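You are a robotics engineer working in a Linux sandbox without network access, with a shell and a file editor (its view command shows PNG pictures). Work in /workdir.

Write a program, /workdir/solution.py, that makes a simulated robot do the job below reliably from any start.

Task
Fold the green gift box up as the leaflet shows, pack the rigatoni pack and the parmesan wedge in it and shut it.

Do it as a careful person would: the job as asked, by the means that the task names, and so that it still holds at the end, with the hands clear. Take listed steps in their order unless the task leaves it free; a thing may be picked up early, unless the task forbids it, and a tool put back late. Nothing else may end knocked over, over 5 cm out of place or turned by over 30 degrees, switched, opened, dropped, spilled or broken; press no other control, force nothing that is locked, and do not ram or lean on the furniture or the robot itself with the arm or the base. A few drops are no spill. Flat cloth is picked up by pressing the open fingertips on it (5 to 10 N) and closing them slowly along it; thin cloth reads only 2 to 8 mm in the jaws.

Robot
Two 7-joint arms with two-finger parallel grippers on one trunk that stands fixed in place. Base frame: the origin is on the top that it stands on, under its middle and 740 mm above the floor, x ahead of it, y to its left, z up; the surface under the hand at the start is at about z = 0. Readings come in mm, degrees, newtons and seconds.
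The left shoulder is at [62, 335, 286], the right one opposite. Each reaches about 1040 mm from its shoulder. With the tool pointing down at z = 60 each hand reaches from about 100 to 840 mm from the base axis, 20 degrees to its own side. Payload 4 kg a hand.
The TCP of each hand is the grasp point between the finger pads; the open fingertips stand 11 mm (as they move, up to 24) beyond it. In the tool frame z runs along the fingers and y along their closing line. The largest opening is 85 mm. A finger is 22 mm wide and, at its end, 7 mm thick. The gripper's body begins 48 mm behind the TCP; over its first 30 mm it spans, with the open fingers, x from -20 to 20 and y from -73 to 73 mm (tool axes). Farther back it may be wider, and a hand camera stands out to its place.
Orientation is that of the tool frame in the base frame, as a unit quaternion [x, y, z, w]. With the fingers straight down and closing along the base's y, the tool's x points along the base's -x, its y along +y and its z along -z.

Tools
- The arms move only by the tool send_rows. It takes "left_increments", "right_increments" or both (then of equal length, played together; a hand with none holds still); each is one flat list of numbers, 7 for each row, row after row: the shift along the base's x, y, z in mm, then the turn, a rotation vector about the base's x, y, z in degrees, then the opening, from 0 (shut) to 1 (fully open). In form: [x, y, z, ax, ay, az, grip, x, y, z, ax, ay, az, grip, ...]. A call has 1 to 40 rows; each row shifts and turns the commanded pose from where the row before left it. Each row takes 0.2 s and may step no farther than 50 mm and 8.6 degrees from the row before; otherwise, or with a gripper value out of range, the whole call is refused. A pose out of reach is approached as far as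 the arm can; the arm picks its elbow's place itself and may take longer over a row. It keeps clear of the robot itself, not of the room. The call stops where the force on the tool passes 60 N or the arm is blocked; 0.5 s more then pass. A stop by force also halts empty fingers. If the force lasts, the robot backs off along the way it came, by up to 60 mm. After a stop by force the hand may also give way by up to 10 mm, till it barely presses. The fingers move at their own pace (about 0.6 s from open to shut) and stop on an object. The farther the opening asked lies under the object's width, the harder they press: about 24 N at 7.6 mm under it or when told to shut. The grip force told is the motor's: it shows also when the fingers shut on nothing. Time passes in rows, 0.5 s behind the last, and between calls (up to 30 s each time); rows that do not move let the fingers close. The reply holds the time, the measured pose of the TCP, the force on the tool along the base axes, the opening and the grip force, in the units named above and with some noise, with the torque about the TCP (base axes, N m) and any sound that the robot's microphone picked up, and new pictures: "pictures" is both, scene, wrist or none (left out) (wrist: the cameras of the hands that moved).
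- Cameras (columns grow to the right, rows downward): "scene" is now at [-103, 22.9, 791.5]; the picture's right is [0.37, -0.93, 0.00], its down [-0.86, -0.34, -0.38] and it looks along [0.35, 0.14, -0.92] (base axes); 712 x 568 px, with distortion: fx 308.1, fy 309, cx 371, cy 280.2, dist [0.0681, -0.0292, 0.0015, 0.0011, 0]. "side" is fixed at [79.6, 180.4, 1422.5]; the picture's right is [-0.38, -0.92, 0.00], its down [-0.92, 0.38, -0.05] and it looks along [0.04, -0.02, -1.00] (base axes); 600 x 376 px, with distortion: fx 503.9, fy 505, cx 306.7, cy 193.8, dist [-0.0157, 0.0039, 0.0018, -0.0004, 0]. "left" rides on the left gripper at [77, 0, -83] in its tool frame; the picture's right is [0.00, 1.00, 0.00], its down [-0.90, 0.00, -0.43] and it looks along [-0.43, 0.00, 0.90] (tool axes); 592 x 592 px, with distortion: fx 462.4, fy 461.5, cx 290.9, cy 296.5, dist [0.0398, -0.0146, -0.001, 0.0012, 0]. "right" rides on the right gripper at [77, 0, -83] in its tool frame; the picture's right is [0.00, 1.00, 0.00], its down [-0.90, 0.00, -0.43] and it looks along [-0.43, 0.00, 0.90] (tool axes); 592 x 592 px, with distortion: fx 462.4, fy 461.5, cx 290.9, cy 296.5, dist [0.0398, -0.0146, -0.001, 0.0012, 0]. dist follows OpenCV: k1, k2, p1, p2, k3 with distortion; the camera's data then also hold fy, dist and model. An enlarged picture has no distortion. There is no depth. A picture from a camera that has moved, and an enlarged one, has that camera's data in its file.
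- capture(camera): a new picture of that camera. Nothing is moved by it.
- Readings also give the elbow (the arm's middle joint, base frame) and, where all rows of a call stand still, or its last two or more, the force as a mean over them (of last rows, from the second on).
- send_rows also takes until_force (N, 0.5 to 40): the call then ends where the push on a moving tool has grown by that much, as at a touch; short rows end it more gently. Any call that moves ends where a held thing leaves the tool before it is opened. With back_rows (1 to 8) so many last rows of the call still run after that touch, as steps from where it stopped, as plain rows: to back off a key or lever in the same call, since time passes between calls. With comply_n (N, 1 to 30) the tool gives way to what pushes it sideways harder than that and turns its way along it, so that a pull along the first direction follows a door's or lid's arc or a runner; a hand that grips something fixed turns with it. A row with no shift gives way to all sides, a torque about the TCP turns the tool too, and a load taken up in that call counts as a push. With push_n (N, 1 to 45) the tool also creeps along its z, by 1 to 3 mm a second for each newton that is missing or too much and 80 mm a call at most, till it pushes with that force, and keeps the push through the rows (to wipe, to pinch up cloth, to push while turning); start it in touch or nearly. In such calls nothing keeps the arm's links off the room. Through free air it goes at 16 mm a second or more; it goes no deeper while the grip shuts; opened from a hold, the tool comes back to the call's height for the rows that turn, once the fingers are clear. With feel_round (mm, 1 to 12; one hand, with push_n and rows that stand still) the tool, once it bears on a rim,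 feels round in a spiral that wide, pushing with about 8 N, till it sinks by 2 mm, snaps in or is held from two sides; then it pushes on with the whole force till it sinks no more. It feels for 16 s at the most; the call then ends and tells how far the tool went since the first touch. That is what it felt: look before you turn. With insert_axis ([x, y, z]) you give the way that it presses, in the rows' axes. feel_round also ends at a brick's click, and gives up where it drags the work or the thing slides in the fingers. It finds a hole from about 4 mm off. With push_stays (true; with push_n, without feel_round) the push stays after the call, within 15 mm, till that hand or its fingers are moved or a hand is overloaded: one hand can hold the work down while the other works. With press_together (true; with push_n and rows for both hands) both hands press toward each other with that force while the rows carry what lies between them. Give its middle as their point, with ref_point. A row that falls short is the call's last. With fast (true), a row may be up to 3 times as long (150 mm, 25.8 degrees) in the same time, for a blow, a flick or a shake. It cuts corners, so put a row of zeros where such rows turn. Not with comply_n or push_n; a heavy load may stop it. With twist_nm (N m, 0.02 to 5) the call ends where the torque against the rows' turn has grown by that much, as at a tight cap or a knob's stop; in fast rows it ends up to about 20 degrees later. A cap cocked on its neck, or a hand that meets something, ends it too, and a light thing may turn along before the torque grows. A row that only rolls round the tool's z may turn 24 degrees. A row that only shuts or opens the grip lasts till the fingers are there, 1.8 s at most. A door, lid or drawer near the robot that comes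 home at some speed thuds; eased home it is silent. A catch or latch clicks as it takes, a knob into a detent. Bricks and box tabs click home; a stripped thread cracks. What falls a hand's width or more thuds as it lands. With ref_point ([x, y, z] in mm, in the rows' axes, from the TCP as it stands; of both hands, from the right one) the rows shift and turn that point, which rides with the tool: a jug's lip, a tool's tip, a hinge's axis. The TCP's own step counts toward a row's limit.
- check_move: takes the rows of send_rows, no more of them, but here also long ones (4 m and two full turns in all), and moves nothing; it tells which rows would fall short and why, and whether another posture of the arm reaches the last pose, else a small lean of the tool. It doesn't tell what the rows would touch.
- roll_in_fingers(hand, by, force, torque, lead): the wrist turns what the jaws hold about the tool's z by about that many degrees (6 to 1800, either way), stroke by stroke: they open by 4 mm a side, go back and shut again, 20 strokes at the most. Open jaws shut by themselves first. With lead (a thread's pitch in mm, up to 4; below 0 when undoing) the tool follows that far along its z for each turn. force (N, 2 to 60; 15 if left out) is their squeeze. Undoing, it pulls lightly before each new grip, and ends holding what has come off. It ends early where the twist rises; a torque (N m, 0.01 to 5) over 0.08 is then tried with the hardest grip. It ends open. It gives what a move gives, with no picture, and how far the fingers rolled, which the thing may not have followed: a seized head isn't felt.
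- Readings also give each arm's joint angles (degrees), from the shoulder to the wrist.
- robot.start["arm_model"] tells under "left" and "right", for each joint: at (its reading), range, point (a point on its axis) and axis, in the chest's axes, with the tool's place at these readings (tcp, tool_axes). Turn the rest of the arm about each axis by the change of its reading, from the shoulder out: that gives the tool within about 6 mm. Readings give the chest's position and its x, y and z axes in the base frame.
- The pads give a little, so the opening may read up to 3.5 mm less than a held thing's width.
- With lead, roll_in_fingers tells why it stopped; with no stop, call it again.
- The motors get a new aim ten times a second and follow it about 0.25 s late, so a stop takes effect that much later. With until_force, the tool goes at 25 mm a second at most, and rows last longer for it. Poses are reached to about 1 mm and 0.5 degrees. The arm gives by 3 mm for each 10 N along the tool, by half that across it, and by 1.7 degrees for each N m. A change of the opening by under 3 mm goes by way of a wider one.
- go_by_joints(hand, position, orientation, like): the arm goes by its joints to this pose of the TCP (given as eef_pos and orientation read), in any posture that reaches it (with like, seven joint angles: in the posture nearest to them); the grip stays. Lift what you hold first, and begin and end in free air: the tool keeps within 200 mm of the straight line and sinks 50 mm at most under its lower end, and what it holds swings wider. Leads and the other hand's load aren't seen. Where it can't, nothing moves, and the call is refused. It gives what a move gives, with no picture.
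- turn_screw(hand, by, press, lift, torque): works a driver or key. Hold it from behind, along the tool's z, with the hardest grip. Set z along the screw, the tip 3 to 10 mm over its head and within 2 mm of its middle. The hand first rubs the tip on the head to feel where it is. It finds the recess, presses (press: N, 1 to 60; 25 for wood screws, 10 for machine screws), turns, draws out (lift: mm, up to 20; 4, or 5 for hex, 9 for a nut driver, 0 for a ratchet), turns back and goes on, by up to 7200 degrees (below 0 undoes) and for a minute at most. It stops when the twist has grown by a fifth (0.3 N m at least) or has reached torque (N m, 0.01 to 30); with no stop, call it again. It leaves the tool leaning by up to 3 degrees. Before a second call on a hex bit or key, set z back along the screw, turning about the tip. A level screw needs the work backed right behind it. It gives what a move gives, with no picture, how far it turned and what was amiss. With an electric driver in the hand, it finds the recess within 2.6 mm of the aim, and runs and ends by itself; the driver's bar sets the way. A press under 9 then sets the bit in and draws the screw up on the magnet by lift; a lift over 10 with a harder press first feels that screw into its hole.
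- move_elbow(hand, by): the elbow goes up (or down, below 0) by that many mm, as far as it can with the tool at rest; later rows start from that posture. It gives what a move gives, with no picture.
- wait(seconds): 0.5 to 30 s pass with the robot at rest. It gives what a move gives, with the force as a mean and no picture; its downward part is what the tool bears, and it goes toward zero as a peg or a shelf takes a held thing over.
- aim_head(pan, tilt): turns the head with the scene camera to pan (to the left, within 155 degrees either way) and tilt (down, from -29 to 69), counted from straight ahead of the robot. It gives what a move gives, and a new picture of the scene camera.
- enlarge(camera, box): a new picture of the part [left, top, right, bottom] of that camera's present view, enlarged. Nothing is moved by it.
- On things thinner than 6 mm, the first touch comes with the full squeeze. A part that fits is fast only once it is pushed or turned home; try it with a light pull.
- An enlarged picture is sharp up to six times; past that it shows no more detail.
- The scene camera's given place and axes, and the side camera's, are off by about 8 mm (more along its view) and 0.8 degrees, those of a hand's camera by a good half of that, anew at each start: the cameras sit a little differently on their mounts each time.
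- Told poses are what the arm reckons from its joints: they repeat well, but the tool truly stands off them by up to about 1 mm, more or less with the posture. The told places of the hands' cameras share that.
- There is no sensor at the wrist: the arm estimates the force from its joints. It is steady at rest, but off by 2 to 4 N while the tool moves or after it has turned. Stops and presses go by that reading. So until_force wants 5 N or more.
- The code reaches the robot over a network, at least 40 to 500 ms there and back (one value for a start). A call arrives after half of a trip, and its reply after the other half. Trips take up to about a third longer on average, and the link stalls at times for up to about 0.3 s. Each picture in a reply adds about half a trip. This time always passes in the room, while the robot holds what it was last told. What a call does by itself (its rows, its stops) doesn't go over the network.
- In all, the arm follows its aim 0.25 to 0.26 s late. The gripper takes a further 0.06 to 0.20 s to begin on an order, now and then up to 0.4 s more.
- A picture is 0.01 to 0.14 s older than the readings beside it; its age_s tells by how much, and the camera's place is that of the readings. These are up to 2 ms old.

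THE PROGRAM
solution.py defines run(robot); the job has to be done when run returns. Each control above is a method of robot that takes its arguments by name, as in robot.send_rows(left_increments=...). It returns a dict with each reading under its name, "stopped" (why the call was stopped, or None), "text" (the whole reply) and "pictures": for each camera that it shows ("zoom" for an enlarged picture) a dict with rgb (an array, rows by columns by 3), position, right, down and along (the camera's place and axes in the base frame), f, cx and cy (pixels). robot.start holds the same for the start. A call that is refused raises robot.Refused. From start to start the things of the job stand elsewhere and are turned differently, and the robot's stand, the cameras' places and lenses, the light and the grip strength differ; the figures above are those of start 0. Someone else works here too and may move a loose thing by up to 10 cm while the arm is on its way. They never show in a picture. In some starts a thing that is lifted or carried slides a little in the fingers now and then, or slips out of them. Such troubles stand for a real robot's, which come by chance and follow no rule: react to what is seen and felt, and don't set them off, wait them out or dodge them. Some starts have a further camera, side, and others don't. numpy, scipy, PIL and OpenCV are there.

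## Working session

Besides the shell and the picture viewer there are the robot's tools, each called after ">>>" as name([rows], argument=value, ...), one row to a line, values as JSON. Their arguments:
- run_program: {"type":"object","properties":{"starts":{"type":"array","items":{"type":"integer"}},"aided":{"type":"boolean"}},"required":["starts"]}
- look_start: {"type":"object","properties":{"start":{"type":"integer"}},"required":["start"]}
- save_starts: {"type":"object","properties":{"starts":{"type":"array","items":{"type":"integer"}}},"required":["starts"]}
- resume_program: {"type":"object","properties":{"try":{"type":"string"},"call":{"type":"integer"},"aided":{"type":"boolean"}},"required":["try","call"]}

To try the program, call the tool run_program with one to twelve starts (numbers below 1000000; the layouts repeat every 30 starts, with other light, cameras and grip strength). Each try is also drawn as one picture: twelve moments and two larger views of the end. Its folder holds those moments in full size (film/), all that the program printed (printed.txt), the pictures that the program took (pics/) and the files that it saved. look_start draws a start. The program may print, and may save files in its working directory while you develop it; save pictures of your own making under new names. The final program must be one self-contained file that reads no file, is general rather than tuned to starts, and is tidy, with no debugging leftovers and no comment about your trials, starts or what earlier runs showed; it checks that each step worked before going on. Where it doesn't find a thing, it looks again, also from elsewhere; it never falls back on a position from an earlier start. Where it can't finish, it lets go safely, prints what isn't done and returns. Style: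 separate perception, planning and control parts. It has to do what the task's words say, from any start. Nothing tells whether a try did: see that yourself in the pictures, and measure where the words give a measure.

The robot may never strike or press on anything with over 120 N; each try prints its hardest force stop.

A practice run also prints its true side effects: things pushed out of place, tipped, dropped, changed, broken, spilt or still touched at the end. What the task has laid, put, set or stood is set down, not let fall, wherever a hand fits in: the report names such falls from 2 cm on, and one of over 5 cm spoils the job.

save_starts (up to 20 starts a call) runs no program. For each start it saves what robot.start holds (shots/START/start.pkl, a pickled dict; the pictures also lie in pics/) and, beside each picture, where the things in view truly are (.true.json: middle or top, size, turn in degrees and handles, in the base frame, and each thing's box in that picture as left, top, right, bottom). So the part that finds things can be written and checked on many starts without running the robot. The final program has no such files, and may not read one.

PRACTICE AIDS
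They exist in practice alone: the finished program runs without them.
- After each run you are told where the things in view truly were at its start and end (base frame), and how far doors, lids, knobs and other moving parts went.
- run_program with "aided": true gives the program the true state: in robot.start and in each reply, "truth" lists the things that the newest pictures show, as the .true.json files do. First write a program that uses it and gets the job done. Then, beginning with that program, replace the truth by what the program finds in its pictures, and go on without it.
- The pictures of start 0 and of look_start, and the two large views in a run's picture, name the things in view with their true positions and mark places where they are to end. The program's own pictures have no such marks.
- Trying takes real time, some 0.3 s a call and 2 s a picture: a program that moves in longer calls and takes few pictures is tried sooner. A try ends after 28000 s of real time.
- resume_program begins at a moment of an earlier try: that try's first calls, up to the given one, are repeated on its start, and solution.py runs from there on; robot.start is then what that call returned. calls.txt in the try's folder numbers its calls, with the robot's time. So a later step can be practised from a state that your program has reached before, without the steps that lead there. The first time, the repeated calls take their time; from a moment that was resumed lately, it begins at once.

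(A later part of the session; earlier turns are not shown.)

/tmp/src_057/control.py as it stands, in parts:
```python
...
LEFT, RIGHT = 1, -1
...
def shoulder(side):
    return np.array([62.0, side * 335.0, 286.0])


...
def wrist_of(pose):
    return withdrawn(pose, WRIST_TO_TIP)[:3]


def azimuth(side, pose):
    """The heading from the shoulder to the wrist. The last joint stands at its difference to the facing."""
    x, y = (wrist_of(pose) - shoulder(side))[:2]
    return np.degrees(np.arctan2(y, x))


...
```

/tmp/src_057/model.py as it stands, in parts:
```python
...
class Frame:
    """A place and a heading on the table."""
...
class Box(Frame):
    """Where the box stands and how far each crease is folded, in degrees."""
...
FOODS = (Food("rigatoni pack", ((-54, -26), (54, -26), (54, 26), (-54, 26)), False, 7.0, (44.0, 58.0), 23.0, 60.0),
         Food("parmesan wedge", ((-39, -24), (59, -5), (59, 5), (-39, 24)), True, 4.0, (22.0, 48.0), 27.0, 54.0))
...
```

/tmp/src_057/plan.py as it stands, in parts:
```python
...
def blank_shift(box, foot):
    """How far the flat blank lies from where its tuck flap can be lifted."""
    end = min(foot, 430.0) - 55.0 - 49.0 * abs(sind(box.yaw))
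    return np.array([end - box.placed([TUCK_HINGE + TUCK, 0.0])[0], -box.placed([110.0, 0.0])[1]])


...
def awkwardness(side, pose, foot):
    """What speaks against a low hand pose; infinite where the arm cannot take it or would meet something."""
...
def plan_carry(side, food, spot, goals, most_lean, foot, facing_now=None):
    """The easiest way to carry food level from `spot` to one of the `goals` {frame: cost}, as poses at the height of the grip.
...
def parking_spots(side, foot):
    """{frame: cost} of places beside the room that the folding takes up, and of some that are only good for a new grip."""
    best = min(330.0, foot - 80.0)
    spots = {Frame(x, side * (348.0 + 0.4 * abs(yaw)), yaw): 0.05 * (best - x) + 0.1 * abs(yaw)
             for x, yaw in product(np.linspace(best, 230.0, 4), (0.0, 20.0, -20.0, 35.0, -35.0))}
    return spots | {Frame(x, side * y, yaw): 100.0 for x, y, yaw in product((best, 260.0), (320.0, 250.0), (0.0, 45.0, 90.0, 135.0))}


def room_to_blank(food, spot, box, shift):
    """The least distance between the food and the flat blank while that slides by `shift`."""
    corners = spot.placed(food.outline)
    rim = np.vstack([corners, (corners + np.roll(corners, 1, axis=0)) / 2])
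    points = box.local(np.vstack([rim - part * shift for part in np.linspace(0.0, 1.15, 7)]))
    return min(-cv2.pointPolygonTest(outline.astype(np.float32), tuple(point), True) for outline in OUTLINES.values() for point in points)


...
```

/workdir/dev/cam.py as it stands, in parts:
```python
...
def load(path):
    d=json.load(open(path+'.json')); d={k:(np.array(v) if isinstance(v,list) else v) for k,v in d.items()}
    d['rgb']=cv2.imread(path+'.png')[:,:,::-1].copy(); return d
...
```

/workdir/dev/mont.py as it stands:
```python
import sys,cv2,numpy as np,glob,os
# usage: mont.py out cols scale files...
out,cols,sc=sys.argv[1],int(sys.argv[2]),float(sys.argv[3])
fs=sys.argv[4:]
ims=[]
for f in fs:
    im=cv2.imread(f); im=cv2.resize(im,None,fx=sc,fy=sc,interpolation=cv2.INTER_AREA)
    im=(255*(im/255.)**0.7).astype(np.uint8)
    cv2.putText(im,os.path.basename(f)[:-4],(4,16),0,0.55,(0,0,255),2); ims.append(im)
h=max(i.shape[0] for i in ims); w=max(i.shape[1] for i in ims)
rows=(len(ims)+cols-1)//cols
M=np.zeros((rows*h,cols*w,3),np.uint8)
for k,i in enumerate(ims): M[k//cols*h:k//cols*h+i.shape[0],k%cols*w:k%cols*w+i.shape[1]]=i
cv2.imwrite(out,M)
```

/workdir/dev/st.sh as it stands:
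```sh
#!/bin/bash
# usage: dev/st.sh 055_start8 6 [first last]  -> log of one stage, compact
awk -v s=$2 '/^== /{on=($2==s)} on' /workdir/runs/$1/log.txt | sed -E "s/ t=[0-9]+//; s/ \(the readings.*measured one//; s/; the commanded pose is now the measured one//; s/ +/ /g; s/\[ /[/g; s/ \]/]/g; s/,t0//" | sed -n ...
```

```bash
cd /workdir; W=200 dev/st.sh 058_start52 2 | head -50; ls runs/058_start52; ls runs/058_start52/pics | head -40
```

```text
== 2 take the parmesan wedge out of the blank's way call 11
 FOOD parmesan wedge ('right', 'scene', 'left') [146.9 -152.4 146.6] (array([-7.6, 6.3]), 0)
 FOOD parmesan wedge ['right'] [156.7 -145.4 146.8] (array([-12. , -4.9]), 0)
 FOOD parmesan wedge ['right'] [145.6 -153. 147.7] (array([-6.8, 7.6]), 1)
 FOOD parmesan wedge ['right'] [156.5 -144.8 146.9] (array([-11.5, -5.3]), 0)
 FOOD parmesan wedge ['right'] [146.1 -153. 147.7] (array([-7.2, 7.3]), 1)
 FOOD parmesan wedge ['right'] [137.8 -145.3 146.9] (array([3.9, 5.3]), 0)
 FOOD parmesan wedge ['right'] [156.8 -145.3 146.9] (array([-12. , -5.1]), 0)
 FOOD parmesan wedge ['right'] [145.9 -153.3 147.6] (array([-7.2, 7.6]), 1)
 FOOD parmesan wedge ['right'] [156.5 -145.3 146.6] (array([-11.7, -4.9]), 0)
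 FOOD parmesan wedge ['right'] [146. -153.2 147.6] (array([-7.2, 7.5]), 1)
TROUBLE the parmesan wedge could not be closed in on |l e=[-0.7 0.4 -0.4] F=[0 4 4] w=85.1 q=[17 -5 17 122 2 62 -1] ey=345 |r e=[-0.3 0. -0.3] F=[3 0 -3] w=85.1 q=[12 26 5 130 -29 56 -16] ey=-298 | 13
 LOOK 1 call 54 true 135.4 137.0 -17.5 err -17.4 -9.4 0.6 share 0.85
 FOOD parmesan wedge ('right', 'scene', 'left') [147.2 -153. 146.4] (array([-8.1, 6.7]), -1)
 FOOD parmesan wedge ['right'] [156.5 -144.8 146.7] (array([-11.4, -5.3]), 0)
 FOOD parmesan wedge ['right'] [145.1 -152.6 147.6] (array([-6.2, 7.5]), 1)
 FOOD parmesan wedge ['right'] [156.6 -145.3 146.8] (array([-11.8, -4.9]), 0)
 FOOD parmesan wedge ['right'] [146. -153.2 147.5] (array([-7.2, 7.5]), 0)
 FOOD parmesan wedge ['right'] [156.7 -145.1 146.9] (array([-11.8, -5.2]), 0)
 FOOD parmesan wedge ['right'] [146.4 -153.1 147.6] (array([-7.5, 7.2]), 1)
 FOOD parmesan wedge ['right'] [137.2 -145. 147.1] (array([4.6, 5.4]), 0)
 FOOD parmesan wedge ['right'] [156.6 -145.4 146.9] (array([-11.9, -4.9]), 0)
 FOOD parmesan wedge ['right'] [146. -153.4 147.5] (array([-7.4, 7.6]), 1)
TROUBLE the parmesan wedge could not be closed in on |l e=[0. -0.1 0.] F=[2 3 2] w=85.1 q=[16 -4 16 122 2 62 -1] ey=344 |r e=[-0.2 -0.8 -0.2] F=[6 1 -1] w=85.1 q=[13 26 7 130 -29 57 -16] ey=-294 | 135
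 LOOK 2 call 97 true 135.4 137.0 -17.5 err -17.4 -9.4 0.6 share 0.85
 FOOD parmesan wedge ('right', 'scene', 'left') [146.4 -152.5 146.6] (array([-7.2, 6.7]), 0)
 FOOD parmesan wedge ['right'] [156.8 -145.2 146.6] (array([-11.9, -5.2]), 0)
 FOOD parmesan wedge ['right'] [146. -152.8 147.5] (array([-7.1, 7.1]), 0)
 FOOD parmesan wedge ['right'] [157.3 -145.1 146.9] (array([-12.3, -5.5]), 0)
 FOOD parmesan wedge ['right'] [146.1 -153.2 147.6] (array([-7.3, 7.4]), 1)
 FOOD parmesan wedge ['right'] [138.6 -146.3 147.1] (array([2.7, 5.7]), 0)
 FOOD parmesan wedge ['right'] [157. -145.2 146.7] (array([-12.2, -5.2]), 0)
 FOOD parmesan wedge ['right'] [146. -153.2 147.6] (array([-7.3, 7.5]), 1)
 FOOD parmesan wedge ['right'] [156.3 -145.1 147.] (array([-11.4, -5.]), 0)
 FOOD parmesan wedge ['right'] [146.4 -153.4 147.5] (array([-7.7, 7.4]), 1)
TROUBLE the parmesan wedge could not be closed in on |l e=[0.5 0.5 -0.2] F=[1 3 2] w=85.1 q=[14 -4 14 122 1 62 0] ey=343 |r e=[-0.6 -0.4 -0.] F=[5 2 -2] w=85.1 q=[12 26 5 130 -29 57 -16] ey=-298 | 135
 LOOK 3 call 140 true 135.4 137.0 -17.5 err -17.4 -9.4 0.6 share 0.85
 FOOD parmesan wedge ('right', 'scene', 'left') [146.7 -153. 146.4] (array([-7.7, 6.9]), -1)
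 FOOD parmesan wedge ['right'] [156.8 -145.3 146.8] (array([-11.9, -5.]), 0)
 FOOD parmesan wedge ['right'] [145.9 -153. 147.4] (array([-7. , 7.4]), 0)
 FOOD parmesan wedge ['right'] [156.8 -145.2 146.8] (array([-12. , -5.1]), 0)
 FOOD parmesan wedge ['right'] [146.4 -153.3 147.5] (array([-7.7, 7.4]), 0)
 FOOD parmesan wedge ['right'] [156.7 -145. 146.7] (array([-11.8, -5.2]), 0)
 FOOD parmesan wedge ['right'] [146.1 -153. 147.5] (array([-7.2, 7.3]), 1)
 FOOD parmesan wedge ['right'] [156.8 -144.9 146.8] (array([-11.8, -5.4]), 0)
 FOOD parmesan wedge ['right'] [145.8 -153. 147.6] (array([-7. , 7.4]), 1)
 FOOD parmesan wedge ['right'] [156.6 -144.8 146.8] (array([-11.5, -5.3]), 0)
TROUBLE the parmesan wedge could not be closed in on |l e=[-0.2 0.2 -0.1] F=[0 3 3] w=85.1 q=[13 -4 13 122 1 62 0] ey=342 |r e=[-0.8 -0.4 -0.4] F=[-2 -1 1] w=85.1 q=[9 31 7 128 -29 60 169] ey=-301 | 1
FAILED
calls.txt
film
film.png
log.txt
look00.pkl
look01.pkl
look02.pkl
look03.pkl
pics
printed.txt
solution.py
state00.pkl
state01.pkl
state02.pkl
000_left.json
000_left.png
000_right.json
000_right.png
000_scene.json
000_scene.png
000_side.json
000_side.png
001_scene.json
001_scene.png
009_scene.json
009_scene.png
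010_zoom.json
010_zoom.png
011_scene.json
011_scene.png
013_left.json
013_left.png
015_right.json
015_right.png
020_right.json
020_right.png
026_right.json
026_right.png
031_right.json
031_right.png
037_right.json
037_right.png
039_right.json
039_right.png
045_right.json
045_right.png
050_right.json
050_right.png
055_right.json
055_right.png
060_right.json
060_right.png
069_zoom.json
069_zoom.png
```

```bash
cd /workdir; python3 dev/mont.py /tmp/m.png 3 0.7 runs/058_start52/pics/{015,020,026}_right.png; W=170 dev/st.sh 058_start58 6 | head -75
```

```text
== 6 fold the back wall call 70
hold |r e=[0.3 0.1 14.4] F=[-5 -5 38] w=0.0 q=[18 40 -25 131 -37 8 -68] ey=-252 | 109.1,-65.4,22.7 
 LOOK 4 call 76 true 109.1 -65.4 22.7 err -2.5 -0.6 0.2 share 0.82
tuck table 0.7 felt 58.7 held True |l e=[4.7 1.6 1.4] F=[7 6 -1] w=85.1 | 109.1,-65.4,22.7 T33
let go |l e=[-0.6 0.1 -0.2] F=[0 0 3] w=85.1 | 109.1,-65.4,22.7 T15
again |l e=[1.3 -1.5 0.8] F=[4 -1 0] w=15.4 | 109.1,-65.6,22.8 T94
tuck up |l e=[-0.9 -0.2 0.3] F=[-3 0 -1] w=15.4 | 109.1,-65.6,22.8 T56
pinched |l e=[1.5 0.6 0.4] F=[6 0 0] w=3.2 |r e=[0.4 0.3 14.4] F=[-4 -5 38] w=0.0 | 109.0,-65.7,22.9 T90
 LOOK 5 call 91 true 176.0 82.3 0.4 err -2.6 0.5 0.1 share 0.88
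up |l e=[-0.3 0.5 0.5] F=[4 2 3] w=3.2 | 171.0,83.0,1.1 B62 L27 T1
open |l e=[0. -0.9 -0.2] F=[5 1 2] w=56.3 | 170.9,83.0,1.2 B66 L21 T8
down |l e=[-0. -1. 2.1] F=[3 2 5] w=57.3 | 171.0,83.0,1.2 B52 L42 T4
deep |l e=[-0.5 -0.8 -0.1] F=[2 -1 -1] w=3.2 | 170.9,83.0,1.2 B60 L31 T-1
(100, 6, -10) |l e=[-0.5 -1.1 0.1] F=[3 -2 0] w=4.5 | 171.0,83.0,1.2 B88 L25 T-12
(58, 0, 38) |l e=[0.2 -0.5 -0.1] F=[0 0 3] w=3.8 | 170.9,82.7,1.3 B49 L13 T-10
(72, -26, 46) |l e=[2.6 -0.3 2.5] F=[8 3 6] w=4.8 | 170.0,82.5,1.5 B47 T-14
(86, -46, 46) |l e=[4.1 1.2 3.1] F=[9 5 8] w=5.8 | 166.5,81.4,2.5 B35 L31 T-22
(136, -43, -4) |l e=[-0.1 -2.5 1.6] F=[4 -3 5] w=6.7 | 166.0,81.6,2.6 B75 L51 T-31
(105, -20, 0) |l e=[0. -1. 0.2] F=[0 -2 -1] w=4.5 | 166.0,81.5,2.6 B70 L32 T-12
(110, 6, -20) |l e=[-0.3 -2.1 0.2] F=[5 -3 1] w=4.8 | 166.0,81.4,2.6 B90 L34 T-14 rO-2
(58, 0, 38) |l e=[-0.6 -0.2 -0.8] F=[0 0 -1] w=4.5 | 166.6,81.7,2.4,t1 B46 L16 T-11 rO0
(72, -26, 46) |l e=[2.4 0.2 1.6] F=[5 3 4] w=4.5 | 167.0,81.8,2.4 B43 T-15
(86, -46, 46) |l e=[2.6 1. 2.] F=[8 4 6] w=5.8 | 166.8,81.6,2.4 B30 L40 T-25
(136, -43, -4) |l e=[0.3 -2.8 2.1] F=[3 -2 4] w=6.1 | 166.9,81.8,2.4 B73 L53 T-32
158 |l e=[-0.7 -3.9 2.2] F=[3 -3 4] w=6.7 | 167.0,81.6,2.4 B84 L63 T-44
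held |l e=[-0.8 -3.8 1.9] F=[2 -3 4] w=6.7 | 167.0,81.8,2.4 
carried |l e=[-0.7 -0.7 -0.5] F=[0 -1 -1] w=3.2 | 266.0,55.6,0.2,t2 B49 L31 T-4
 LOOK 6 call 120 true 265.0 56.1 0.5 err -2.0 0.7 0.3 share 0.88 B 50/48 L 29/32 T -4/-4
TROUBLE the back wall does not stand |l e=[-0.7 -1.1 -0.] F=[0 -1 -1] w=60.5 q=[32 -3 3 124 0 58 61] ey=345 |r e=[-0.1 -0.2 0.1] F=[-3 1 -1] w=0.0 q=[58 -4 28 124 2 60 -1
 LOOK 7 call 128 true 264.9 55.9 0.4 err -1.8 0.9 0.4 share 0.89 B 50/48 L 30/32 T -4/-4
 LOOK 8 call 131 true 264.9 55.9 0.4 err -1.9 0.8 0.4 share 0.89
dragged [-88. 28.3] |l e=[-1. -0.9 2.1] F=[5 -1 6] w=0.0 q=[69 31 -3 140 8 11 -8] ey=130 | 214.2,67.5,-1.4 B44
 LOOK 9 call 142 true 213.7 67.8 -1.6 err -1.7 0.4 0.4 share 0.62
dragged [-37. 16.8] |l e=[-0. -1.2 2.] F=[3 -3 5] w=0.0 q=[66 31 -4 140 11 10 -10] ey=135 | 194.0,74.0,-2.3 
 LOOK 10 call 150 true 194.0 74.0 -2.3 err -2.7 0.9 0.2 share 0.60
dragged [-16.3 10.1] |l e=[3. -1.9 2.] F=[6 -2 7] w=0.0 q=[64 31 -6 140 17 10 -16] ey=138 | 184.7,78.9,-2.8 
 LOOK 11 call 158 true 184.6 78.9 -2.8 err -2.4 0.6 0.2 share 0.62
pinched |l e=[-0.3 -0.4 0.6] F=[2 0 0] w=2.9 |r e=[-0.1 -0.3 -0.6] F=[-2 0 0] w=85.1 | 188.9,78.5,-2.7 B48 L36 T6
 LOOK 12 call 166 true 184.9 84.2 -0.0 err -3.2 1.4 0.4 share 0.57
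up |l e=[-0.1 -0.3 0.] F=[1 -2 -1] w=3.2 | 183.9,84.2,0.1 B60 L34 T-3 rO-2
open |l e=[0.7 0.5 0.7] F=[2 -1 -1] w=57.0 | 184.0,84.3,0.0 B56 L39 rO-0
down |l e=[0.5 -0.1 1.1] F=[2 0 4] w=57.0 | 184.0,84.2,-0.0 B51 L46 T-2
deep |l e=[0.2 0.4 0.7] F=[-1 -1 0] w=3.2 | 183.9,84.2,-0.0 B57 L38 T-5
(100, 6, -10) |l e=[1.1 0.5 0.2] F=[6 -2 -2] w=4.5 | 180.7,83.7,1.0 B81 L36 T-16 rW-10
(58, 0, 38) |l e=[0.1 0.5 1.1] F=[2 2 1] w=4.5 | 180.2,83.6,1.0,t1 B41 L27 rW-1
(72, -26, 46) |l e=[1.4 1.3 1.9] F=[5 2 3] w=4.8 | 180.0,83.7,1.2 B35 L33 T-23
(86, -46, 46) |l e=[1.8 1.5 1.9] F=[4 4 5] w=5.1 | 179.9,83.5,1.3 B25 L50 T-31
(136, -43, -4) |l e=[0. 0.2 1.] F=[6 2 1] w=5.1 | 179.8,83.4,1.3 B75 L54 T-34 rW-11
158 |l e=[-1.1 -0.2 1.7] F=[4 0 3] w=6.1 | 179.8,83.3,1.3 B87 L61 T-45 rW1
held |l e=[-1.3 -0.3 1.6] F=[3 0 3] w=6.1 | 179.8,83.3,1.3 
carried |l e=[-0.3 0.1 -0.6] F=[2 -1 0] w=3.2 | 271.3,52.6,0.2,t1 B50 L33 T-7
 LOOK 13 call 186 true 270.7 52.8 0.3 err -0.5 0.6 0.3 share 0.80 B 61/48 L 9/33 T 13/-6
TROUBLE the back wall does not stand |l e=[-0.1 0.3 -0.4] F=[0 0 0] w=60.5 q=[26 -3 -2 124 0 58 62] ey=343 |r e=[-0.3 -0.2 -0.3] F=[-2 0 0] w=0.0 q=[18 -3 -10 123 0 60 -1
 LOOK 14 call 193 true 270.9 52.9 0.4 err -2.1 0.5 0.1 share 0.92 B 51/48 L 29/33 T -6/-6
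 LOOK 15 call 195 true 270.9 52.9 0.4 err -2.1 0.4 0.1 share 0.91
dragged [-93.8 31.7] |l e=[2.8 0.4 1.9] F=[7 -1 7] w=0.0 q=[66 31 -5 140 15 11 -14] ey=134 | 220.3,66.1,-1.7 B44
 LOOK 16 call 206 true 219.7 66.8 -1.6 err -2.1 0.2 0.1 share 0.65
dragged [-42.5 17.9] |l e=[0.9 -3. 2.] F=[6 -4 9] w=0.0 q=[66 31 -4 140 13 10 -12] ey=134 | 192.2,75.0,-2.9 
 LOOK 17 call 214 true 192.0 75.0 -3.1 err -2.3 0.9 0.4 share 0.61
dragged [-14.7 9.1] |l e=[1.8 -2.9 1.8] F=[5 -3 8] w=0.0 q=[65 31 -5 140 16 10 -16] ey=136 | 183.0,79.7,-3.4 
 LOOK 18 call 222 true 182.9 80.1 -3.4 err -2.5 0.3 0.3 share 0.62
pinched |l e=[0.4 0.3 0.2] F=[0 0 1] w=2.9 |r e=[0.2 0.2 -0.1] F=[-2 -1 0] w=84.8 | 186.8,78.1,-3.0 B49 L35 T6
 LOOK 19 call 230 true 183.8 83.1 0.1 err -3.1 1.4 0.2 share 0.60
up |l e=[-0.3 -0.3 0.5] F=[1 -1 -1] w=3.2 | 183.0,83.1,-0.0 B60 T-4
open |l e=[0.1 0.3 0.8] F=[4 0 0] w=56.3 | 183.3,83.3,-0.2 B56 L39
down |l e=[0.4 -0.5 1.2] F=[2 -1 2] w=57.0 | 183.3,83.3,-0.2 B50 L47 T-2
deep |l e=[0.5 0.2 0.4] F=[0 0 1] w=3.2 | 183.1,83.2,-0.1 B56 L39 T-6
(100, 6, -10) |l e=[1.2 1. -0.2] F=[6 -1 -2] w=3.8 | 179.6,82.7,1.0 B80 L36 T-17 rW-8
(58, 0, 38) |l e=[1.1 0.6 0.1] F=[0 1 1] w=3.8 | 179.2,82.6,1.0 B40 L28 rW-1
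(72, -26, 46) |l e=[1.3 0.4 1.8] F=[4 2 2] w=4.8 | 179.1,82.7,1.2 B33 L35 T-24
(86, -46, 46) |l e=[2.1 0.7 2.1] F=[5 5 4] w=4.8 | 178.9,82.7,1.2 B25 L51 T-31
(136, -43, -4) |l e=[0.2 0.4 0.8] F=[5 0 1] w=5.1 | 178.9,82.6,1.2 B74 L55 T-35 rW-10
158 |l e=[-0.4 -0.2 1.7] F=[1 0 4] w=5.8 | 178.9,82.5,1.3 B86 L62 T-45 rW1
held |l e=[-0.5 -0.2 1.5] F=[2 0 4] w=5.8 | 179.0,82.7,1.2 
carried |l e=[0.8 -0.1 -0.2] F=[1 0 0] w=3.2 | 272.9,52.5,0.2,t1 B50 L33 T-7 rW-1
```

View /tmp/m.png

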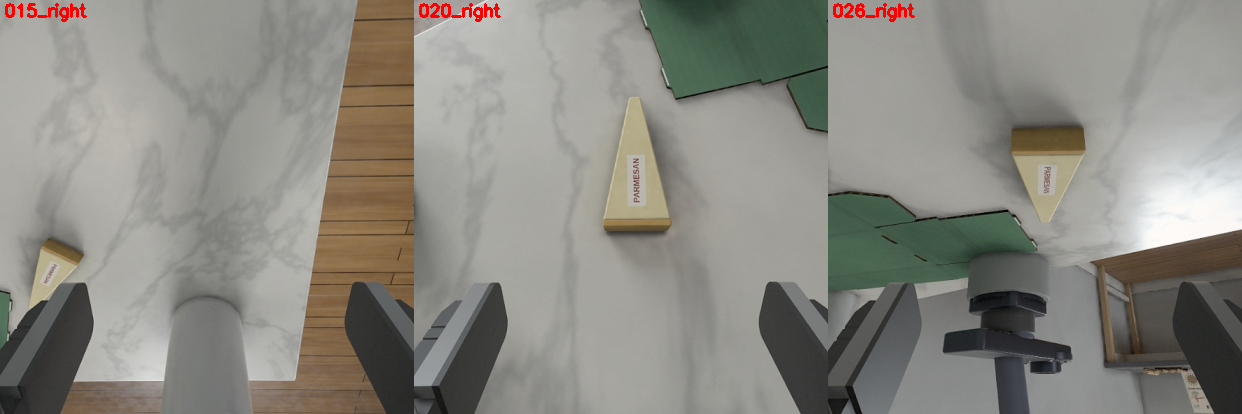

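```bash
cd /workdir; cat dev/lib.py | head -30; cat > /tmp/t.py <<'E'
import sys,pickle; sys.path.insert(0,'/workdir/dev')
from lib import *
d=pickle.load(open('/workdir/runs/058_start52/state02.pkl','rb')); box=Box(*d['box']); foot=d['foot']; print(foot)
food=FOODS[1]; shift=blank_shift(box,foot)
goals={g:c for g,c in parking_spots(RIGHT,foot).items() if room_to_blank(food,g,box,shift)>25}
f=None
for s in [(146.9,-152.4,146.6),(156.7,-145.4,146.8),(145.6,-153,147.7),(156.5,-144.8,146.9)]:
    p=plan_carry(RIGHT,food,Frame(*s),goals,40,foot,f); f=p[0][5]
    print(s,p[0],p[-1],[round(awkwardness(RIGHT,q,foot),1) for q in p], round(azimuth(RIGHT,p[0])-p[0][5]), np.linalg.norm(wrist_of(p[0])-shoulder(RIGHT)).round())
E
python3 /tmp/t.py
```

```text
import numpy as np, cv2, pickle, sys, glob, os
G={}; exec(compile(''.join(open(f'/workdir/src/{n}.py').read() for n in ('head','control','model','sight','plan') if os.path.exists(f'/workdir/src/{n}.py')),'all','exec'),G)
globals().update({k:v for k,v in G.items() if not k.startswith('__')})
np.set_printoptions(precision=2,suppress=True,linewidth=200)
def overlay(view,rgb,box,reach=3,sc=1):
    im=cv2.resize(np.ascontiguousarray(rgb[...,::-1]),None,fx=sc,fy=sc,interpolation=cv2.INTER_CUBIC); im=(255*(im/255.)**0.7).astype(np.uint8)
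    for f in view.faces(box).values(): cv2.polylines(im,[np.round(((view.project(f)+.5)*sc-.5)*8).astype(np.int32)],True,(255,0,255),1,cv2.LINE_AA,3)
    o=Outline(view,box,reach); m=o.misses(box.frames())
    for p,e in zip(o.seen,m): cv2.circle(im,tuple(np.round(((p+.5)*sc-.5)*8).astype(int)),12,(0,255,255) if abs(e)<1.2 else (0,0,255),-1,cv2.LINE_AA,3)
    return im
def load_look(run,i):
    d=pickle.load(open(f'/workdir/runs/{run}/look{i:02d}.pkl','rb')); c,p=d['pictures'][0]; p['rgb']=cv2.imdecode(p['jpg'],1)
    d['rgb']=p['rgb']; d['view']=View(c,p,d['errors']); d['T']=Box(*d['true']); d['G']=Box(*d['guess']); return d
def tiles(ims,cols,out='/tmp/m.png',w=440):
    ims=[cv2.resize(i,(w,int(w*.9)),interpolation=cv2.INTER_AREA) for i in ims]; ims+=[ims[0]*0]*(-len(ims)%cols)
    cv2.imwrite(out,np.vstack([np.hstack(ims[i:i+cols]) for i in range(0,len(ims),cols)]))
416.0
(146.9, -152.4, 146.6) [ 146.9  -152.4    10.07   33.39  -22.02  146.6     0.  ] [ 260.   -250.     10.07   28.28  -28.28  135.      0.  ] [np.float64(0.3), np.float64(0.6), np.float64(0.9), np.float64(1.1), np.float64(1.3), np.float64(1.5), np.float64(3.7)] -133 272.0
(156.7, -145.4, 146.8) [ 156.7  -145.4     9.31   29.29  -19.16  -33.2     0.  ] [ 263.33 -348.      9.31   35.      0.      0.      0.  ] [0.0, 0.0, 0.0, 0.0, 0.0, 0.0, np.float64(0.7)] 52 268.0
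(145.6, -153, 147.7) [ 145.6  -153.     10.07   33.81  -21.37  147.7     0.  ] [ 260.   -250.     10.07   28.28  -28.28  135.      0.  ] [np.float64(0.3), np.float64(0.6), np.float64(0.9), np.float64(1.1), np.float64(1.3), np.float64(1.5), np.float64(3.7)] -133 274.0
(156.5, -144.8, 146.9) [ 156.5  -144.8     9.31   29.32  -19.11  -33.1     0.  ] [ 263.33 -348.      9.31   35.      0.      0.      0.  ] [0.0, 0.0, 0.0, 0.0, 0.0, 0.0, np.float64(0.7)] 52 269.0
```

```bash
cd /workdir; for r in runs/057_start* runs/058_start*; do echo -n "$(basename $r) "; awk '/^== /{on=($2==6)} on' $r/log.txt | grep -E "^(up|open|down|deep|\(100|\(58|\(72|\(86|\(136|pinched)" | head -10 | sed -E 's/^(\(?[a-z0-9]+).*\|[^|]*,t[0-9.]+ ?/\1:/' | tr -d '(' | sed 's/ /,/g' | paste -sd' ' | cut -c1-200; done
```

```text
057_start1 pinched:T90 up:B65,L22,T3 open:B69,L16,T8 down:B66,L20,T14 deep:T3 100:B99,L4,T-3,lO-2 58:B57,L-3,lO-3,lS2,lI2 72:B61,L-13,lO-0 86:B66,L-18,lS-1,lI1 136:B128,L-34,T-0
057_start10 pinched:T90 up:B69,L16,T5 open:B72,L10,T10 down:L12,T17 deep:B69,L17,T5 100:B100,L2,T-2,lO-2 58:B57,L-3,lO-6,lS2,lI4 72:B59,L-11 86:B63,L-15,T-4,lO0,lS-1,lI1 136:B125,L-32,T0
057_start11 pinched:T89 up:B72,L11,T8 open:B74,L7,T11 down:T19 deep:B71,L13,T8 100:B101,L1,T-1,rO-2 58:B58,L-4,rO-6,rS3,rI4 72:B59,L-11,T-4,rO-3 86:B63,L-14,rO0,rS-1,rI1 136:B124,L-29,T-0
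057_start18 pinched:T90 up:B64,L23,T2 open:B68,L17,T8 down:T14 deep:B67,L21,T3 100:B98,L5,T-3,rW-3,rO-2 58:B57,L-3,rW0,rS2,rI2 72:B61,L-13 86:B67,L-20,rO0,rS-1 136:B127,L-32,T-0
057_start2 pinched:T90 up:B71,L13,T6 open:B74,L8,T10 down:T18 deep:B72,L13,T8 100:B101,L1,T-2,rO-3,rI2 58:B58,L-4,rO-5,rS2,rI3 72:L-9,T-6,rO-2,rI2 86:B63,L-14,rO0,rS-1 136:B124,L-28,T-2
057_start27 pinched:T90 up:B72,L12,T6 open:B74,L7,T10 down:B72,L10,T18 deep:L12,T9 100:B102,L1,T-2,rO-3,rI2 58:B59,L-5,rS2 72:L-9,T-6 86:B63,L-13,rO0,rS-1 136:B125,L-30,T-0
057_start3 pinched:T90 up:B70,L14,T7 open:B74,L8,T11 down:T19 deep:B72,L11,T10 100:B100,L2,T-2,lW-7,lO-2 58:B57,L-3,lW0,lO-5,lS2,lI3 72:L-6,T-6,lO-2,lI2 86:B60,L-9,lO0,lS-1 136:B124,L-30,T-0
057_start4 pinched:T90 up:B70,L13,T7 open:B74,L7,T11 down:T19 deep:B71,L14,T7 100:B101,L1,T-1,rW-2,rO-2 58:B58,L-5,rW1,rO-6,rS2,rI3 72:B60,L-12,T-4,rO-3 86:B64,L-15,rO-0,rS-1,rI1 136:B125,L-31,T-0
057_start5 pinched:T90 up:B67,L20,T4 open:B70,L14,T8 down:B68,L18,T15 deep:L19,T3 100:B100,L2,T-2,rO-3 58:B58,L-5,rS2,rI3 72:B62,L-14 86:B67,L-20,rO0,rS-1,rI1 136:B126,L-32,T-0
057_start6 pinched:T90 up:B72,L12,T7 open:B74,L7,T11 down:T19 deep:B71,L14,T6 100:B101,L1,T-1,lW-5,lO-3,lI2 58:B58,L-4,lW0,lO-5,lS3,lI4 72:B60,L-12,T-4,lO-2,lI2 86:B64,L-16,lO1,lS-1 136:B123,L-27,T-2
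057_start7 pinched:T90 up:B71,L12,T7 open:B74,L8,T11 down:T19 deep:B72,L12,T9 100:B101,L1,T-2,lO-2 58:B58,L-4,lO-5,lS2,lI3 72:L-8,T-6,lO-2,lI1 86:B61,L-10,lO0,lS-1 136:B123,L-29,T-0
057_start8 pinched:T90 up:B69,L16,T5 open:B72,L11,T10 down:L13,T17 deep:B70,T9 100:B98,L5,T-3,lW-4,lO-2 58:B55,L-1,lW1,lO-5,lS2,lI3 72:L-4,T-7,lO-1,lI1 86:B60,L-9,lS-1 136:B124,L-30,T-0
058_start42 pinched:T90 up:B66,L22,T3 open:B70,L16,T8 down:B68,L18,T14 deep:T5 100:B99,L5,T-4,lO-2 58:B56,L-1,lS2,lI2 72:B59,L-9,T-6 86:B64,L-15,lO0,lS-1 136:B126,L-31,T-0
058_start43 pinched:T90 up:B70,L14,T6 open:B74,L8,T10 down:L10,T18 deep:B71,L14,T4 100:B101,L1,T-2,lO-3,lI2 58:B58,L-4,lO-5,lS2,lI3 72:B60,L-11,T-4,lO-3 86:B64,L-14,lO-0,lS-1,lI1 136:B124,L-28,T-1
058_start45 pinched:T90 up:B71,L12,T7 open:B74,L7,T10 down:L9,T18 deep:B71,L15,T5 100:B101,L0,T-2,lO-3,lI2 58:B58,L-4,lO-6,lS3,lI4 72:B60,L-13,T-3,lO-5 86:B64,L-17,lO0,lS-1,lI1 136:B123,L-28,T-1
058_start46 pinched:T90 up:B70,L13,T7 open:B74,L8,T11 down:T19 deep:B72,L12,T9 100:B102,L1,T-2,lO-2 58:B58,L-4,lO-4,lS2,lI3 72:L-8,T-6,lO-2,lI1 86:B62,L-12,lO0,lS-1 136:B124,L-30,T-0
058_start47 pinched:T90 up:B71,L14,T6 open:B74,L7,T11 down:T19 deep:B72,L12,T9 100:B102,L1,T-2,rO-2 58:B58,L-4,rO-4,rS2,rI3 72:L-9,T-6,rO-2,rI1 86:B62,L-12,rO0,rS-1 136:B125,L-30,T-0
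058_start49 pinched:T90 up:B71,L12,T7 open:B74,L7,T11 down:L9,T18 deep:B71,L15,T5 100:B101,L1,T-1,lO-3,lI2 58:B58,L-5,lO-5,lS2,lI3 72:B61,L-14,T-3 86:B67,L-19,lO0,lS-1,lI1 136:B124,L-29,T-1
058_start52 
058_start53 pinched:T90 up:B70,L14,T6 open:B73,L8,T11 down:T18 deep:B70,L14,T7 100:B101,L2,T-2,rO-2 58:B57,L-4,rO-5,rS2,rI3 72:B59,L-11,T-4,rO-4 86:B63,L-15,rO0,rS-1,rI1 136:B125,L-31,T0
058_start55 pinched:T90 up:B69,L16,T5 open:B73,L10,T10 down:B71,L12,T17 deep:L16,T5 100:B101,L2,T-2,rO-3,rI2 58:B58,L-4,rS2 72:B60,L-12,T-4 86:B67,L-19,rO0,rS-1 136:B126,L-31,T-1
058_start56 pinched:T90 up:B70,L15,T6 open:B73,L9,T10 down:L11,T17 deep:B71,L15,T6 100:B101,L2,T-2,rO-3,rI2 58:B58,L-4,rS2 72:B60,L-11,T-5 86:B65,L-16,rO0,rS-1 136:B126,L-30,T-1
058_start58 pinched:T90 up:B62,L27,T1 open:B66,L21,T8 down:B52,L42,T4 deep:B60,L31,T-1 100:B88,L25,T-12 58:B49,L13,T-10 72:B47,T-14 86:B35,L31,T-22 136:B75,L51,T-31
058_start59 pinched:T90 up:B68,L17,T5 open:B72,L11,T9 down:T17 deep:L14,T8 100:B99,L5,T-4,lO-2 58:B56,L-1,lO-4,lS2,lI3 72:L-3,T-8,lO0,lS-0,lI1 86:B58,L-6 136:B123,L-29,T-1
```

```bash
cd /workdir; for r in runs/055_start* runs/056_start* runs/057_start* runs/058_start*; do echo -n "$(basename $r | sed s/start//) "; awk '/^== /{on=($2==6)} on' $r/log.txt | grep -E "^(up|open|down|deep|  LOOK)" | sed -n 2,6p | sed -E 's/^ *LOOK.*true ([0-9.]+).*err ([-0-9.]+).*/x\1 e\2/; s/^([a-z]+).*e=\[ *([-0-9.]+) +[-0-9.]+ +([-0-9.]+) *\] F=\[ *([-0-9]+) +[-0-9]+ +([-0-9]+)\].*\| ([0-9.]+),[^|]*,t[0-9.]+ ?/\1 z\3 F\5 \6 /; s/(open|down|deep) (z[^ ]+ F[^ ]+) [0-9.]+/\2/; s/ [lr][OSIW][-0-9]+//g' | paste -sd'|' | cut -c1-150; done
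```

```text
055_14 x149.9 e-0.8|up z2.9 F5 147.1 B71 L13 T6|z0.5 F-1 B74 L8 T10|z1.7 F5 T18|z0. F-2 B71 L14 T7
055_20 x118.7 e-1.7|up z2.9 F6 114.0 B71 L14 T6|z1. F2 B74 L9 T10|z2.4 F5 T17|z0.2 F2 B71 L15 T6
055_21 x173.9 e0.3|up z2.9 F3 170.1 B72 L11 T7|z1.2 F0 B74 L7 T10|z2. F4 T19|z0.1 F-1 L10 T11
055_27 x165.9 e0.6|up z3.2 F6 162.8 B72 L12 T6|z0.7 F1 B75 L7 T10|z2.2 F6 T18|z0. F1 B73 L12 T8
055_8 x113.7 e-0.8|up z0.9 F3 108.9 B66 L22 T3|z-0.5 F0 B69 L16 T7|z0.1 F3 B66 L20 T14|z-1.1 F0 T6
055_9 x147.0 e-0.3|up z2.8 F6 143.9 B70 L14 T6|z0.1 F1 B74 L7 T11|z1.9 F8 B73 L10 T18|z-0.9 F1 B71 L14 T7
056_0 x146.8 e-0.5|up z2.4 F5 144.2 B70 L14 T6|z0. F0 B74 L9 T10|z2.1 F6 T17|z-0.7 F0 L12 T2
056_18 x160.7 e-1.9|up z1.5 F4 155.9 B65 L22 T3|z-0.4 F3 B69 L16 T7|z0.6 F3 T14|z-0.4 F-1 L20 T3
056_20 x120.1 e-1.4|up z1.3 F6 116.1 B65 L22 T4|z-0.4 F1 B69 L15 T8|z0.5 F3 B68 L18 T15|z-0.7 F-1 L20 T4
056_24 x113.8 e-1.8|up z1.9 F5 110.0 B68 L18 T4|z0.5 F1 B71 L13 T8|z1.3 F3 T16|z0.6 F1 B69 L18 T4
056_26 x149.1 e0.6|up z2.6 F4 146.2 B70 L14 T6|z0.2 F0 B74 L8 T11|z2. F6 T18|z-1.1 F-1 B71 L14 T6
056_27 x166.9 e1.3|up z2.5 F2 164.1 B72 L12 T6|z0.8 F0 B74 L7 T11|z2. F4 L9 T18|z-0.4 F-3 B72 L12 T9
056_28 x175.0 e-0.6|up z2.6 F5 172.0 B70 L14 T6|z0.4 F0 B74 L7 T11|z2.1 F7 T18|z-0.7 F0 B71 L15 T4
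056_5 x145.9 e-0.5|up z1.7 F5 142.2 B67 L19 T4|z0.1 F1 B70 L13 T9|z0.9 F5 L15 T16|z-0.7 F0 B68 L19 T4
056_8 x114.0 e-0.8|up z1.4 F6 109.9 B66 L20 T4|z-0.4 F1 B70 L14 T8|z0.8 F4 L16 T15|z-0.8 F0 T8
056_9 x150.8 e-0.1|up z2.7 F7 148.0 B71 L13 T6|z-0.2 F1 B74 L7 T11|z2.3 F6 T18|z-0.7 F0 B71 L14 T7
057_1 x151.7 e1.0|up z1. F4 148.2 B65 L22 T3|z-0.5 F1 B69 L16 T8|z0.8 F4 B66 L20 T14|z-1.1 F-1 T3
057_10 x123.8 e0.6|up z2.2 F5 120.7 B69 L16 T5|z0.1 F0 B72 L10 T10|z1.7 F3 L12 T17|z-0.4 F-1 B69 L17 T5
057_11 x134.8 e-0.1|up z2.6 F12 131.1 B72 L11 T8|z0.8 F6 B74 L7 T11|z1.6 F9 T19|z-0.1 F5 B71 L13 T8
057_18 x159.7 e-1.9|up z1.2 F2 154.9 B64 L23 T2|z-0. F0 B68 L17 T8|z0.4 F2 T14|z-0.6 F-2 B67 L21 T3
057_2 x145.7 e-1.4|up z3. F8 141.2 B71 L13 T6|z1.1 F2 B74 L8 T10|z1.9 F3 T18|z-0.2 F2 B72 L13 T8
057_27 x164.8 e0.6|up z3.2 F4 161.1 B72 L12 T6|z1. F-1 B74 L7 T10|z1.7 F7 B72 L10 T18|z0.3 F0 L12 T9
057_3 x150.1 e-0.9|up z2.1 F6 145.2 B70 L14 T7|z0. F2 B74 L8 T11|z1.4 F6 T19|z-0.9 F0 B72 L11 T10
057_4 x169.8 e-0.2|up z2.6 F5 165.0 B70 L13 T7|z-0.2 F0 B74 L7 T11|z1.6 F5 T19|z-0.7 F2 B71 L14 T7
057_5 x144.7 e-0.6|up z1.9 F2 140.8 B67 L20 T4|z-0.1 F2 B70 L14 T8|z0.7 F7 B68 L18 T15|z-0.7 F0 L19 T3
057_6 x161.1 e0.2|up z2.3 F3 158.2 B72 L12 T7|z0.3 F2 B74 L7 T11|z1.6 F5 T19|z-0.3 F0 B71 L14 T6
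057_7 x165.0 e0.1|up z2.3 F4 161.9 B71 L12 T7|z0.1 F-1 B74 L8 T11|z2.1 F5 T19|z-0.7 F-2 B72 L12 T9
057_8 x115.7 e-0.8|up z1.6 F4 111.0 B69 L16 T5|z-0.8 F0 B72 L11 T10|z1.4 F5 L13 T17|z-1.3 F-1 B70 T9
058_42 x155.1 e-0.9|up z1.1 F1 151.8 B66 L22 T3|z-0.1 F-1 B70 L16 T8|z0.9 F4 B68 L18 T14|z-0.9 F-1 T5
058_43 x153.9 e-1.0|up z2. F9 149.9 B70 L14 T6|z-0.2 F3 B74 L8 T10|z1.6 F8 L10 T18|z-1.3 F1 B71 L14 T4
058_45 x153.8 e-0.1|up z2.8 F5 149.9 B71 L12 T7|z0.6 F2 B74 L7 T10|z1.8 F4 L9 T18|z-0.2 F-3 B71 L15 T5
058_46 x175.1 e-1.1|up z2.2 F7 170.8 B70 L13 T7|z-0.1 F1 B74 L8 T11|z1.3 F7 T19|z-0.9 F0 B72 L12 T9
058_47 x151.8 e1.0|up z2.9 F4 148.8 B71 L14 T6|z1. F-2 B74 L7 T11|z2. F2 T19|z-0.5 F-2 B72 L12 T9
058_49 x174.9 e0.5|up z3.2 F5 171.9 B71 L12 T7|z0.2 F1 B74 L7 T11|z2. F5 L9 T18|z-0.5 F1 B71 L15 T5
058_52 
058_53 x168.0 e-1.0|up z2.3 F9 163.8 B70 L14 T6|z0.3 F4 B73 L8 T11|z1.6 F6 T18|z-1. F1 B70 L14 T7
058_55 x156.9 e-1.3|up z1.9 F7 153.1 B69 L16 T5|z-0.6 F1 B73 L10 T10|z1.8 F8 B71 L12 T17|z-0.7 F0 L16 T5
058_56 x150.1 e0.8|up z2.5 F6 147.1 B70 L15 T6|z0.2 F1 B73 L9 T10|z2. F9 L11 T17|z-1. F2 B71 L15 T6
058_58 x176.0 e-2.6|up z0.5 F3 171.0 B62 L27 T1|z-0.2 F2 B66 L21 T8|z2.1 F5 B52 L42 T4|z-0.1 F-1 B60 L31 T-1
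058_59 x162.9 e-0.8|up z2.1 F5 158.0 B68 L17 T5|z-0.3 F4 B72 L11 T9|z1.7 F6 T17|z-0.8 F0 L14 T8
```

```bash
cd /workdir; W=230 dev/st.sh 058_start42 12 | grep -v "^press\|^pinch" | head -24; echo; W=230 dev/st.sh 058_start43 12 | head -10; W=230 dev/st.sh 058_start43 7 | head -6
```

```text
== 12 roll the left wall call 261
 LOOK 19 call 269 true 300.0 -115.0 0.0 err -0.0 -1.5 -0.1 share 0.75 L -17/-17
 RIM front 90.0 0.86
hold |r e=[0.4 -0.3 13.5] F=[-6 1 40] w=10.4 q=[15 33 -14 140 -16 4 -101] ey=-277 | 300.0,-115.0,0.0 lO0
 LOOK 20 call 274 true 300.0 -115.0 0.0 err -0.2 -0.8 -0.2 share 0.74
inner table 0.3 felt 65.4 held True |l e=[0.5 4.1 0.2] F=[1 6 -1] w=9.7 | 300.0,-115.1,0.0 lS16 lI17
I free |l e=[0.6 0.9 0.2] F=[-1 -1 -3] w=10.1 q=[45 23 7 129 -8 28 58] ey=215 | 300.0,-115.0,0.0 lS3 lI26
over |l e=[2. 0.4 0.7] F=[1 1 1] w=46.8 q=[2 44 -45 124 -7 9 150] ey=325 | 300.0,-115.0,0.0 lEf90 lEb90 lO90 lS16 lI66
astride |l e=[-1. 0.3 1.4] F=[-8 2 2] w=11.9 q=[107 48 40 123 32 11 68] ey=27 | 302.0,-115.0,-0.7 lS53 lI123
hooked |r e=[0.7 -0.4 0.1] F=[-2 2 2] w=85.3 q=[15 5 -10 122 -9 45 -109] ey=-325 | 306.0,-116.1,0.7,t1 L-9 T17 lS58 lI120
 ! 289 send_rows stopped in row 4 (left hand): the arm was blocked (arm near the robot's body)
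TROUBLE stopped in row 4 (left hand): the arm was blocked (arm near the robot's body) |l e=[0. 0. 0.] F=[-1 0 1] w=9.7 q=[106 49 39 123 38 10 61] ey=21 |r e=[0. 0. 0.] F=[-2 1 1] w=85.3 q=[15 5 -10 122 -9 45 -109] ey=-325 | 304.9,
 LOOK 21 call 300 true 263.0 -63.0 5.0 err 0.2 -1.5 0.3 share 0.82 lO 49/90 lS 16/33 lI 90/113
 LOOK 22 call 308 true 299.9 -113.0 0.0 err 0.0 -1.4 0.1 share 0.80 L -14/-18
 RIM front 90.0 0.87
 ! 312 send_rows stopped in row 4 (right hand): the force on the tool passed its limit at 60 N (the readings are from after the stop); the commanded pose is now the me
TROUBLE stopped in row 4 (right hand): the force on the tool passed its limit at 60 N |l e=[0. 0. 0.] F=[-1 -1 -2] w=25.9 q=[19 -2 -9 123 0 60 62] ey=342 |r e=[0. 0. 0.] F=[-3 2 5] w=9.4 q=[16 32 -14 140 -13 4 -104] ey=-274 | 300.
 LOOK 23 call 320 true 298.9 -113.0 0.0 err 0.5 -1.5 0.2 share 0.73 lO 49/90 lS 14/33 lI 91/73
hold |r e=[0.2 -0.2 13.5] F=[-6 1 40] w=11.2 q=[15 33 -15 140 -14 4 -103] ey=-277 | 298.9,-113.0,0.0 
 LOOK 24 call 326 true 298.9 -113.0 0.0 err 0.2 -1.1 -0.2 share 0.73
over |l e=[0.5 0.8 1.2] F=[0 3 3] w=49.3 q=[3 43 -44 125 -12 9 154] ey=322 | 299.3,-113.0,-0.3 lEf90 lEb90 lS35 lI57
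astride |l e=[0.9 0. 10.9] F=[6 3 17] w=55.4 q=[106 46 39 123 32 11 69] ey=32 | 301.3,-114.0,-1.0 lS66 lI93
hooked |r e=[-0.2 -0. 0.3] F=[-1 1 0] w=85.3 q=[16 4 -10 123 -9 45 -111] ey=-327 | 300.9,-114.0,-1.2 L-11
 ! 337 send_rows stopped in row 4 (left hand): the held thing left the tool

== 12 roll the left wall call 268
 LOOK 20 call 276 true 300.8 -113.6 0.3 err -0.5 -2.6 -0.3 share 0.79 L -16/-18
 RIM front 90.0 0.84
 ! 280 send_rows stopped in row 4 (right hand): the force on the tool passed its limit at 60 N (the readings are from after the stop); the commanded pose is now the me
TROUBLE stopped in row 4 (right hand): the force on the tool passed its limit at 60 N |l e=[0. 0. 0.] F=[-1 0 5] w=26.0 q=[42 -3 13 124 1 60 60] ey=349 |r e=[0. 0. 0.] F=[1 2 2] w=6.8 q=[15 32 -14 140 -25 4 -92] ey=-276 | 301.3,-1
 LOOK 21 call 288 true 300.1 -114.0 -0.0 err 0.4 -2.6 0.3 share 0.73 lO 1/0 lS 1/0 lI 2/0
hold |r e=[1.1 -0.4 12.9] F=[-1 2 37] w=10.0 q=[15 33 -13 140 -28 4 -88] ey=-275 | 300.3,-114.0,-0.2 
 LOOK 22 call 294 true 300.3 -114.0 -0.2 err 0.2 -2.4 0.3 share 0.69
inner table 0.2 felt 66.8 held True |l e=[-0.4 4.5 -0.1] F=[-3 6 8] w=10.4 | 300.6,-114.0,-0.2 lS15 lI18
I free |l e=[-0. 0.3 0.5] F=[-3 -1 5] w=10.4 q=[42 23 2 129 -4 28 54] ey=225 | 300.9,-114.0,0.1 lS0 lI27
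== 7 fold the front wall call 107
hold |l e=[0.5 -0.7 14.6] F=[-3 9 30] w=0.0 q=[18 45 -32 129 -24 -10 155] ey=244 | 302.2,-56.8,0.4 B85 L-19 T7
 ! 116 send_rows stopped in row 3 (left hand): the force on the tool passed its limit at 60 N (the readings are from after the stop); the commanded pose is now the mea
TROUBLE stopped in row 3 (left hand): the force on the tool passed its limit at 60 N |l e=[0. 0. 0.] F=[2 5 0] w=0.0 q=[18 44 -32 130 -24 -10 154] ey=244 |r e=[0. 0. 0.] F=[0 0 0] w=85.2 q=[64 35 -6 135 26 10 86] ey=-115 | 304.0,-
 LOOK 7 call 127 true 303.9 -55.8 0.8 err 0.8 -1.0 -0.2 share 0.84 F -2/1
hold |l e=[0.2 -0.2 14.5] F=[-3 9 33] w=0.0 q=[20 44 -30 129 -20 -9 149] ey=239 | 304.0,-56.0,0.8 
```

```bash
cd /workdir; for r in runs/057_start* runs/058_start*; do echo -n "$(basename $r | sed s/start//) "; awk '/^== /{on=($2==12)} on' $r/log.txt | grep -E "^(over|astride|left roll)" | head -3 | sed -E 's/^([a-z]+).*q=\[ *([^]]*)\] ey=([-0-9]+) \| ([0-9]+).*/[\2] \3 x\4/; s/ +/ /g' | paste -sd'|' | cut -c1-150; done | awk 'NR%2==1'; sed -n 112,117p runs/058_start43/calls.txt | cut -c1-260; for r in 45:10 56:9; do W=200 dev/st.sh 058_start${r%:*} ${r#*:} | grep -B4 "TROUBLE" | head -6; done
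```

```text
057_1 [4 43 -44 124 -12 9 154] 320 x300|[105 47 37 123 43 12 58] 28 x301|[96 26 23 118 36 34 74] 145 x303
057_11 [1 44 -47 125 3 8 140] 331 x300|[107 48 40 124 35 10 65] 26 x302|[97 26 25 119 35 34 74] 145 x303
057_2 [3 43 -45 125 -8 8 151] 323 x298|[107 48 39 123 33 11 67] 28 x300|[90 25 15 119 41 37 68] 150 x307
057_3 [2 45 -48 124 7 8 135] 328 x300|[104 46 35 123 42 14 58] 32 x304|[92 26 18 118 38 36 71] 147 x315
057_5 [3 43 -45 125 -12 8 154] 322 x297|[106 47 37 124 40 12 60] 30 x299|[96 26 22 119 37 35 72] 147 x311
057_7 [1 45 -47 124 3 9 139] 330 x300|[106 47 39 124 36 11 63] 29 x302|[94 26 21 118 36 36 73] 146 x303
058_42 [2 44 -45 124 -7 9 150] 325 x300|[107 48 40 123 32 11 68] 27 x302|[3 43 -44 125 -12 9 154] 322 x299
058_45 [2 44 -46 124 -1 9 144] 328 x300|[105 46 37 124 42 11 58] 31 x301|[90 25 15 119 42 36 68] 152 x304
058_47 [1 45 -47 123 1 10 143] 330 x301|[105 47 37 123 43 12 58] 28 x303|[92 26 18 118 40 36 70] 146 x306
058_52 
058_55 [2 44 -47 125 2 8 140] 328 x299|[107 48 39 124 34 12 65] 28 x300|[95 26 22 119 36 35 72] 145 x303
058_58 
112 261.4 s send_rows
113 262.8 s send_rows
114 263.9 s send_rows
115 265.3 s send_rows
116 266.4 s send_rows
117 270.7 s send_rows
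== 10 stand the walls upright call 224
TROUBLE it found no way there; nothing moved |l e=[-0. 0. 0.] F=[0 1 0] w=85.0 q=[32 -2 3 125 0 57 152] ey=341 |r e=[-0.1 -0. 0.6] F=[1 0 0] w=0.0 q=[124 18 116 124 162 -65 0] ey=-208 | 285.0,54.7,-0.
 RIM left front ear 106.0 0.05
 RIM left back ear 98.0 0.0
 LOOK 13 call 197 true 282.2 -53.8 0.4 err 0.9 -1.5 -0.5 share 0.96 L -23/-20
 RIM front 90.0 0.85
TROUBLE it found no way there; nothing moved |l e=[0.2 -0.1 -0.3] F=[1 -2 -1] w=26.1 q=[21 -3 -7 123 0 60 -118] ey=343 |r e=[0.1 -0.5 0.4] F=[-1 -1 -2] w=0.0 q=[124 18 116 125 162 -65 0] ey=-209 | 282
```

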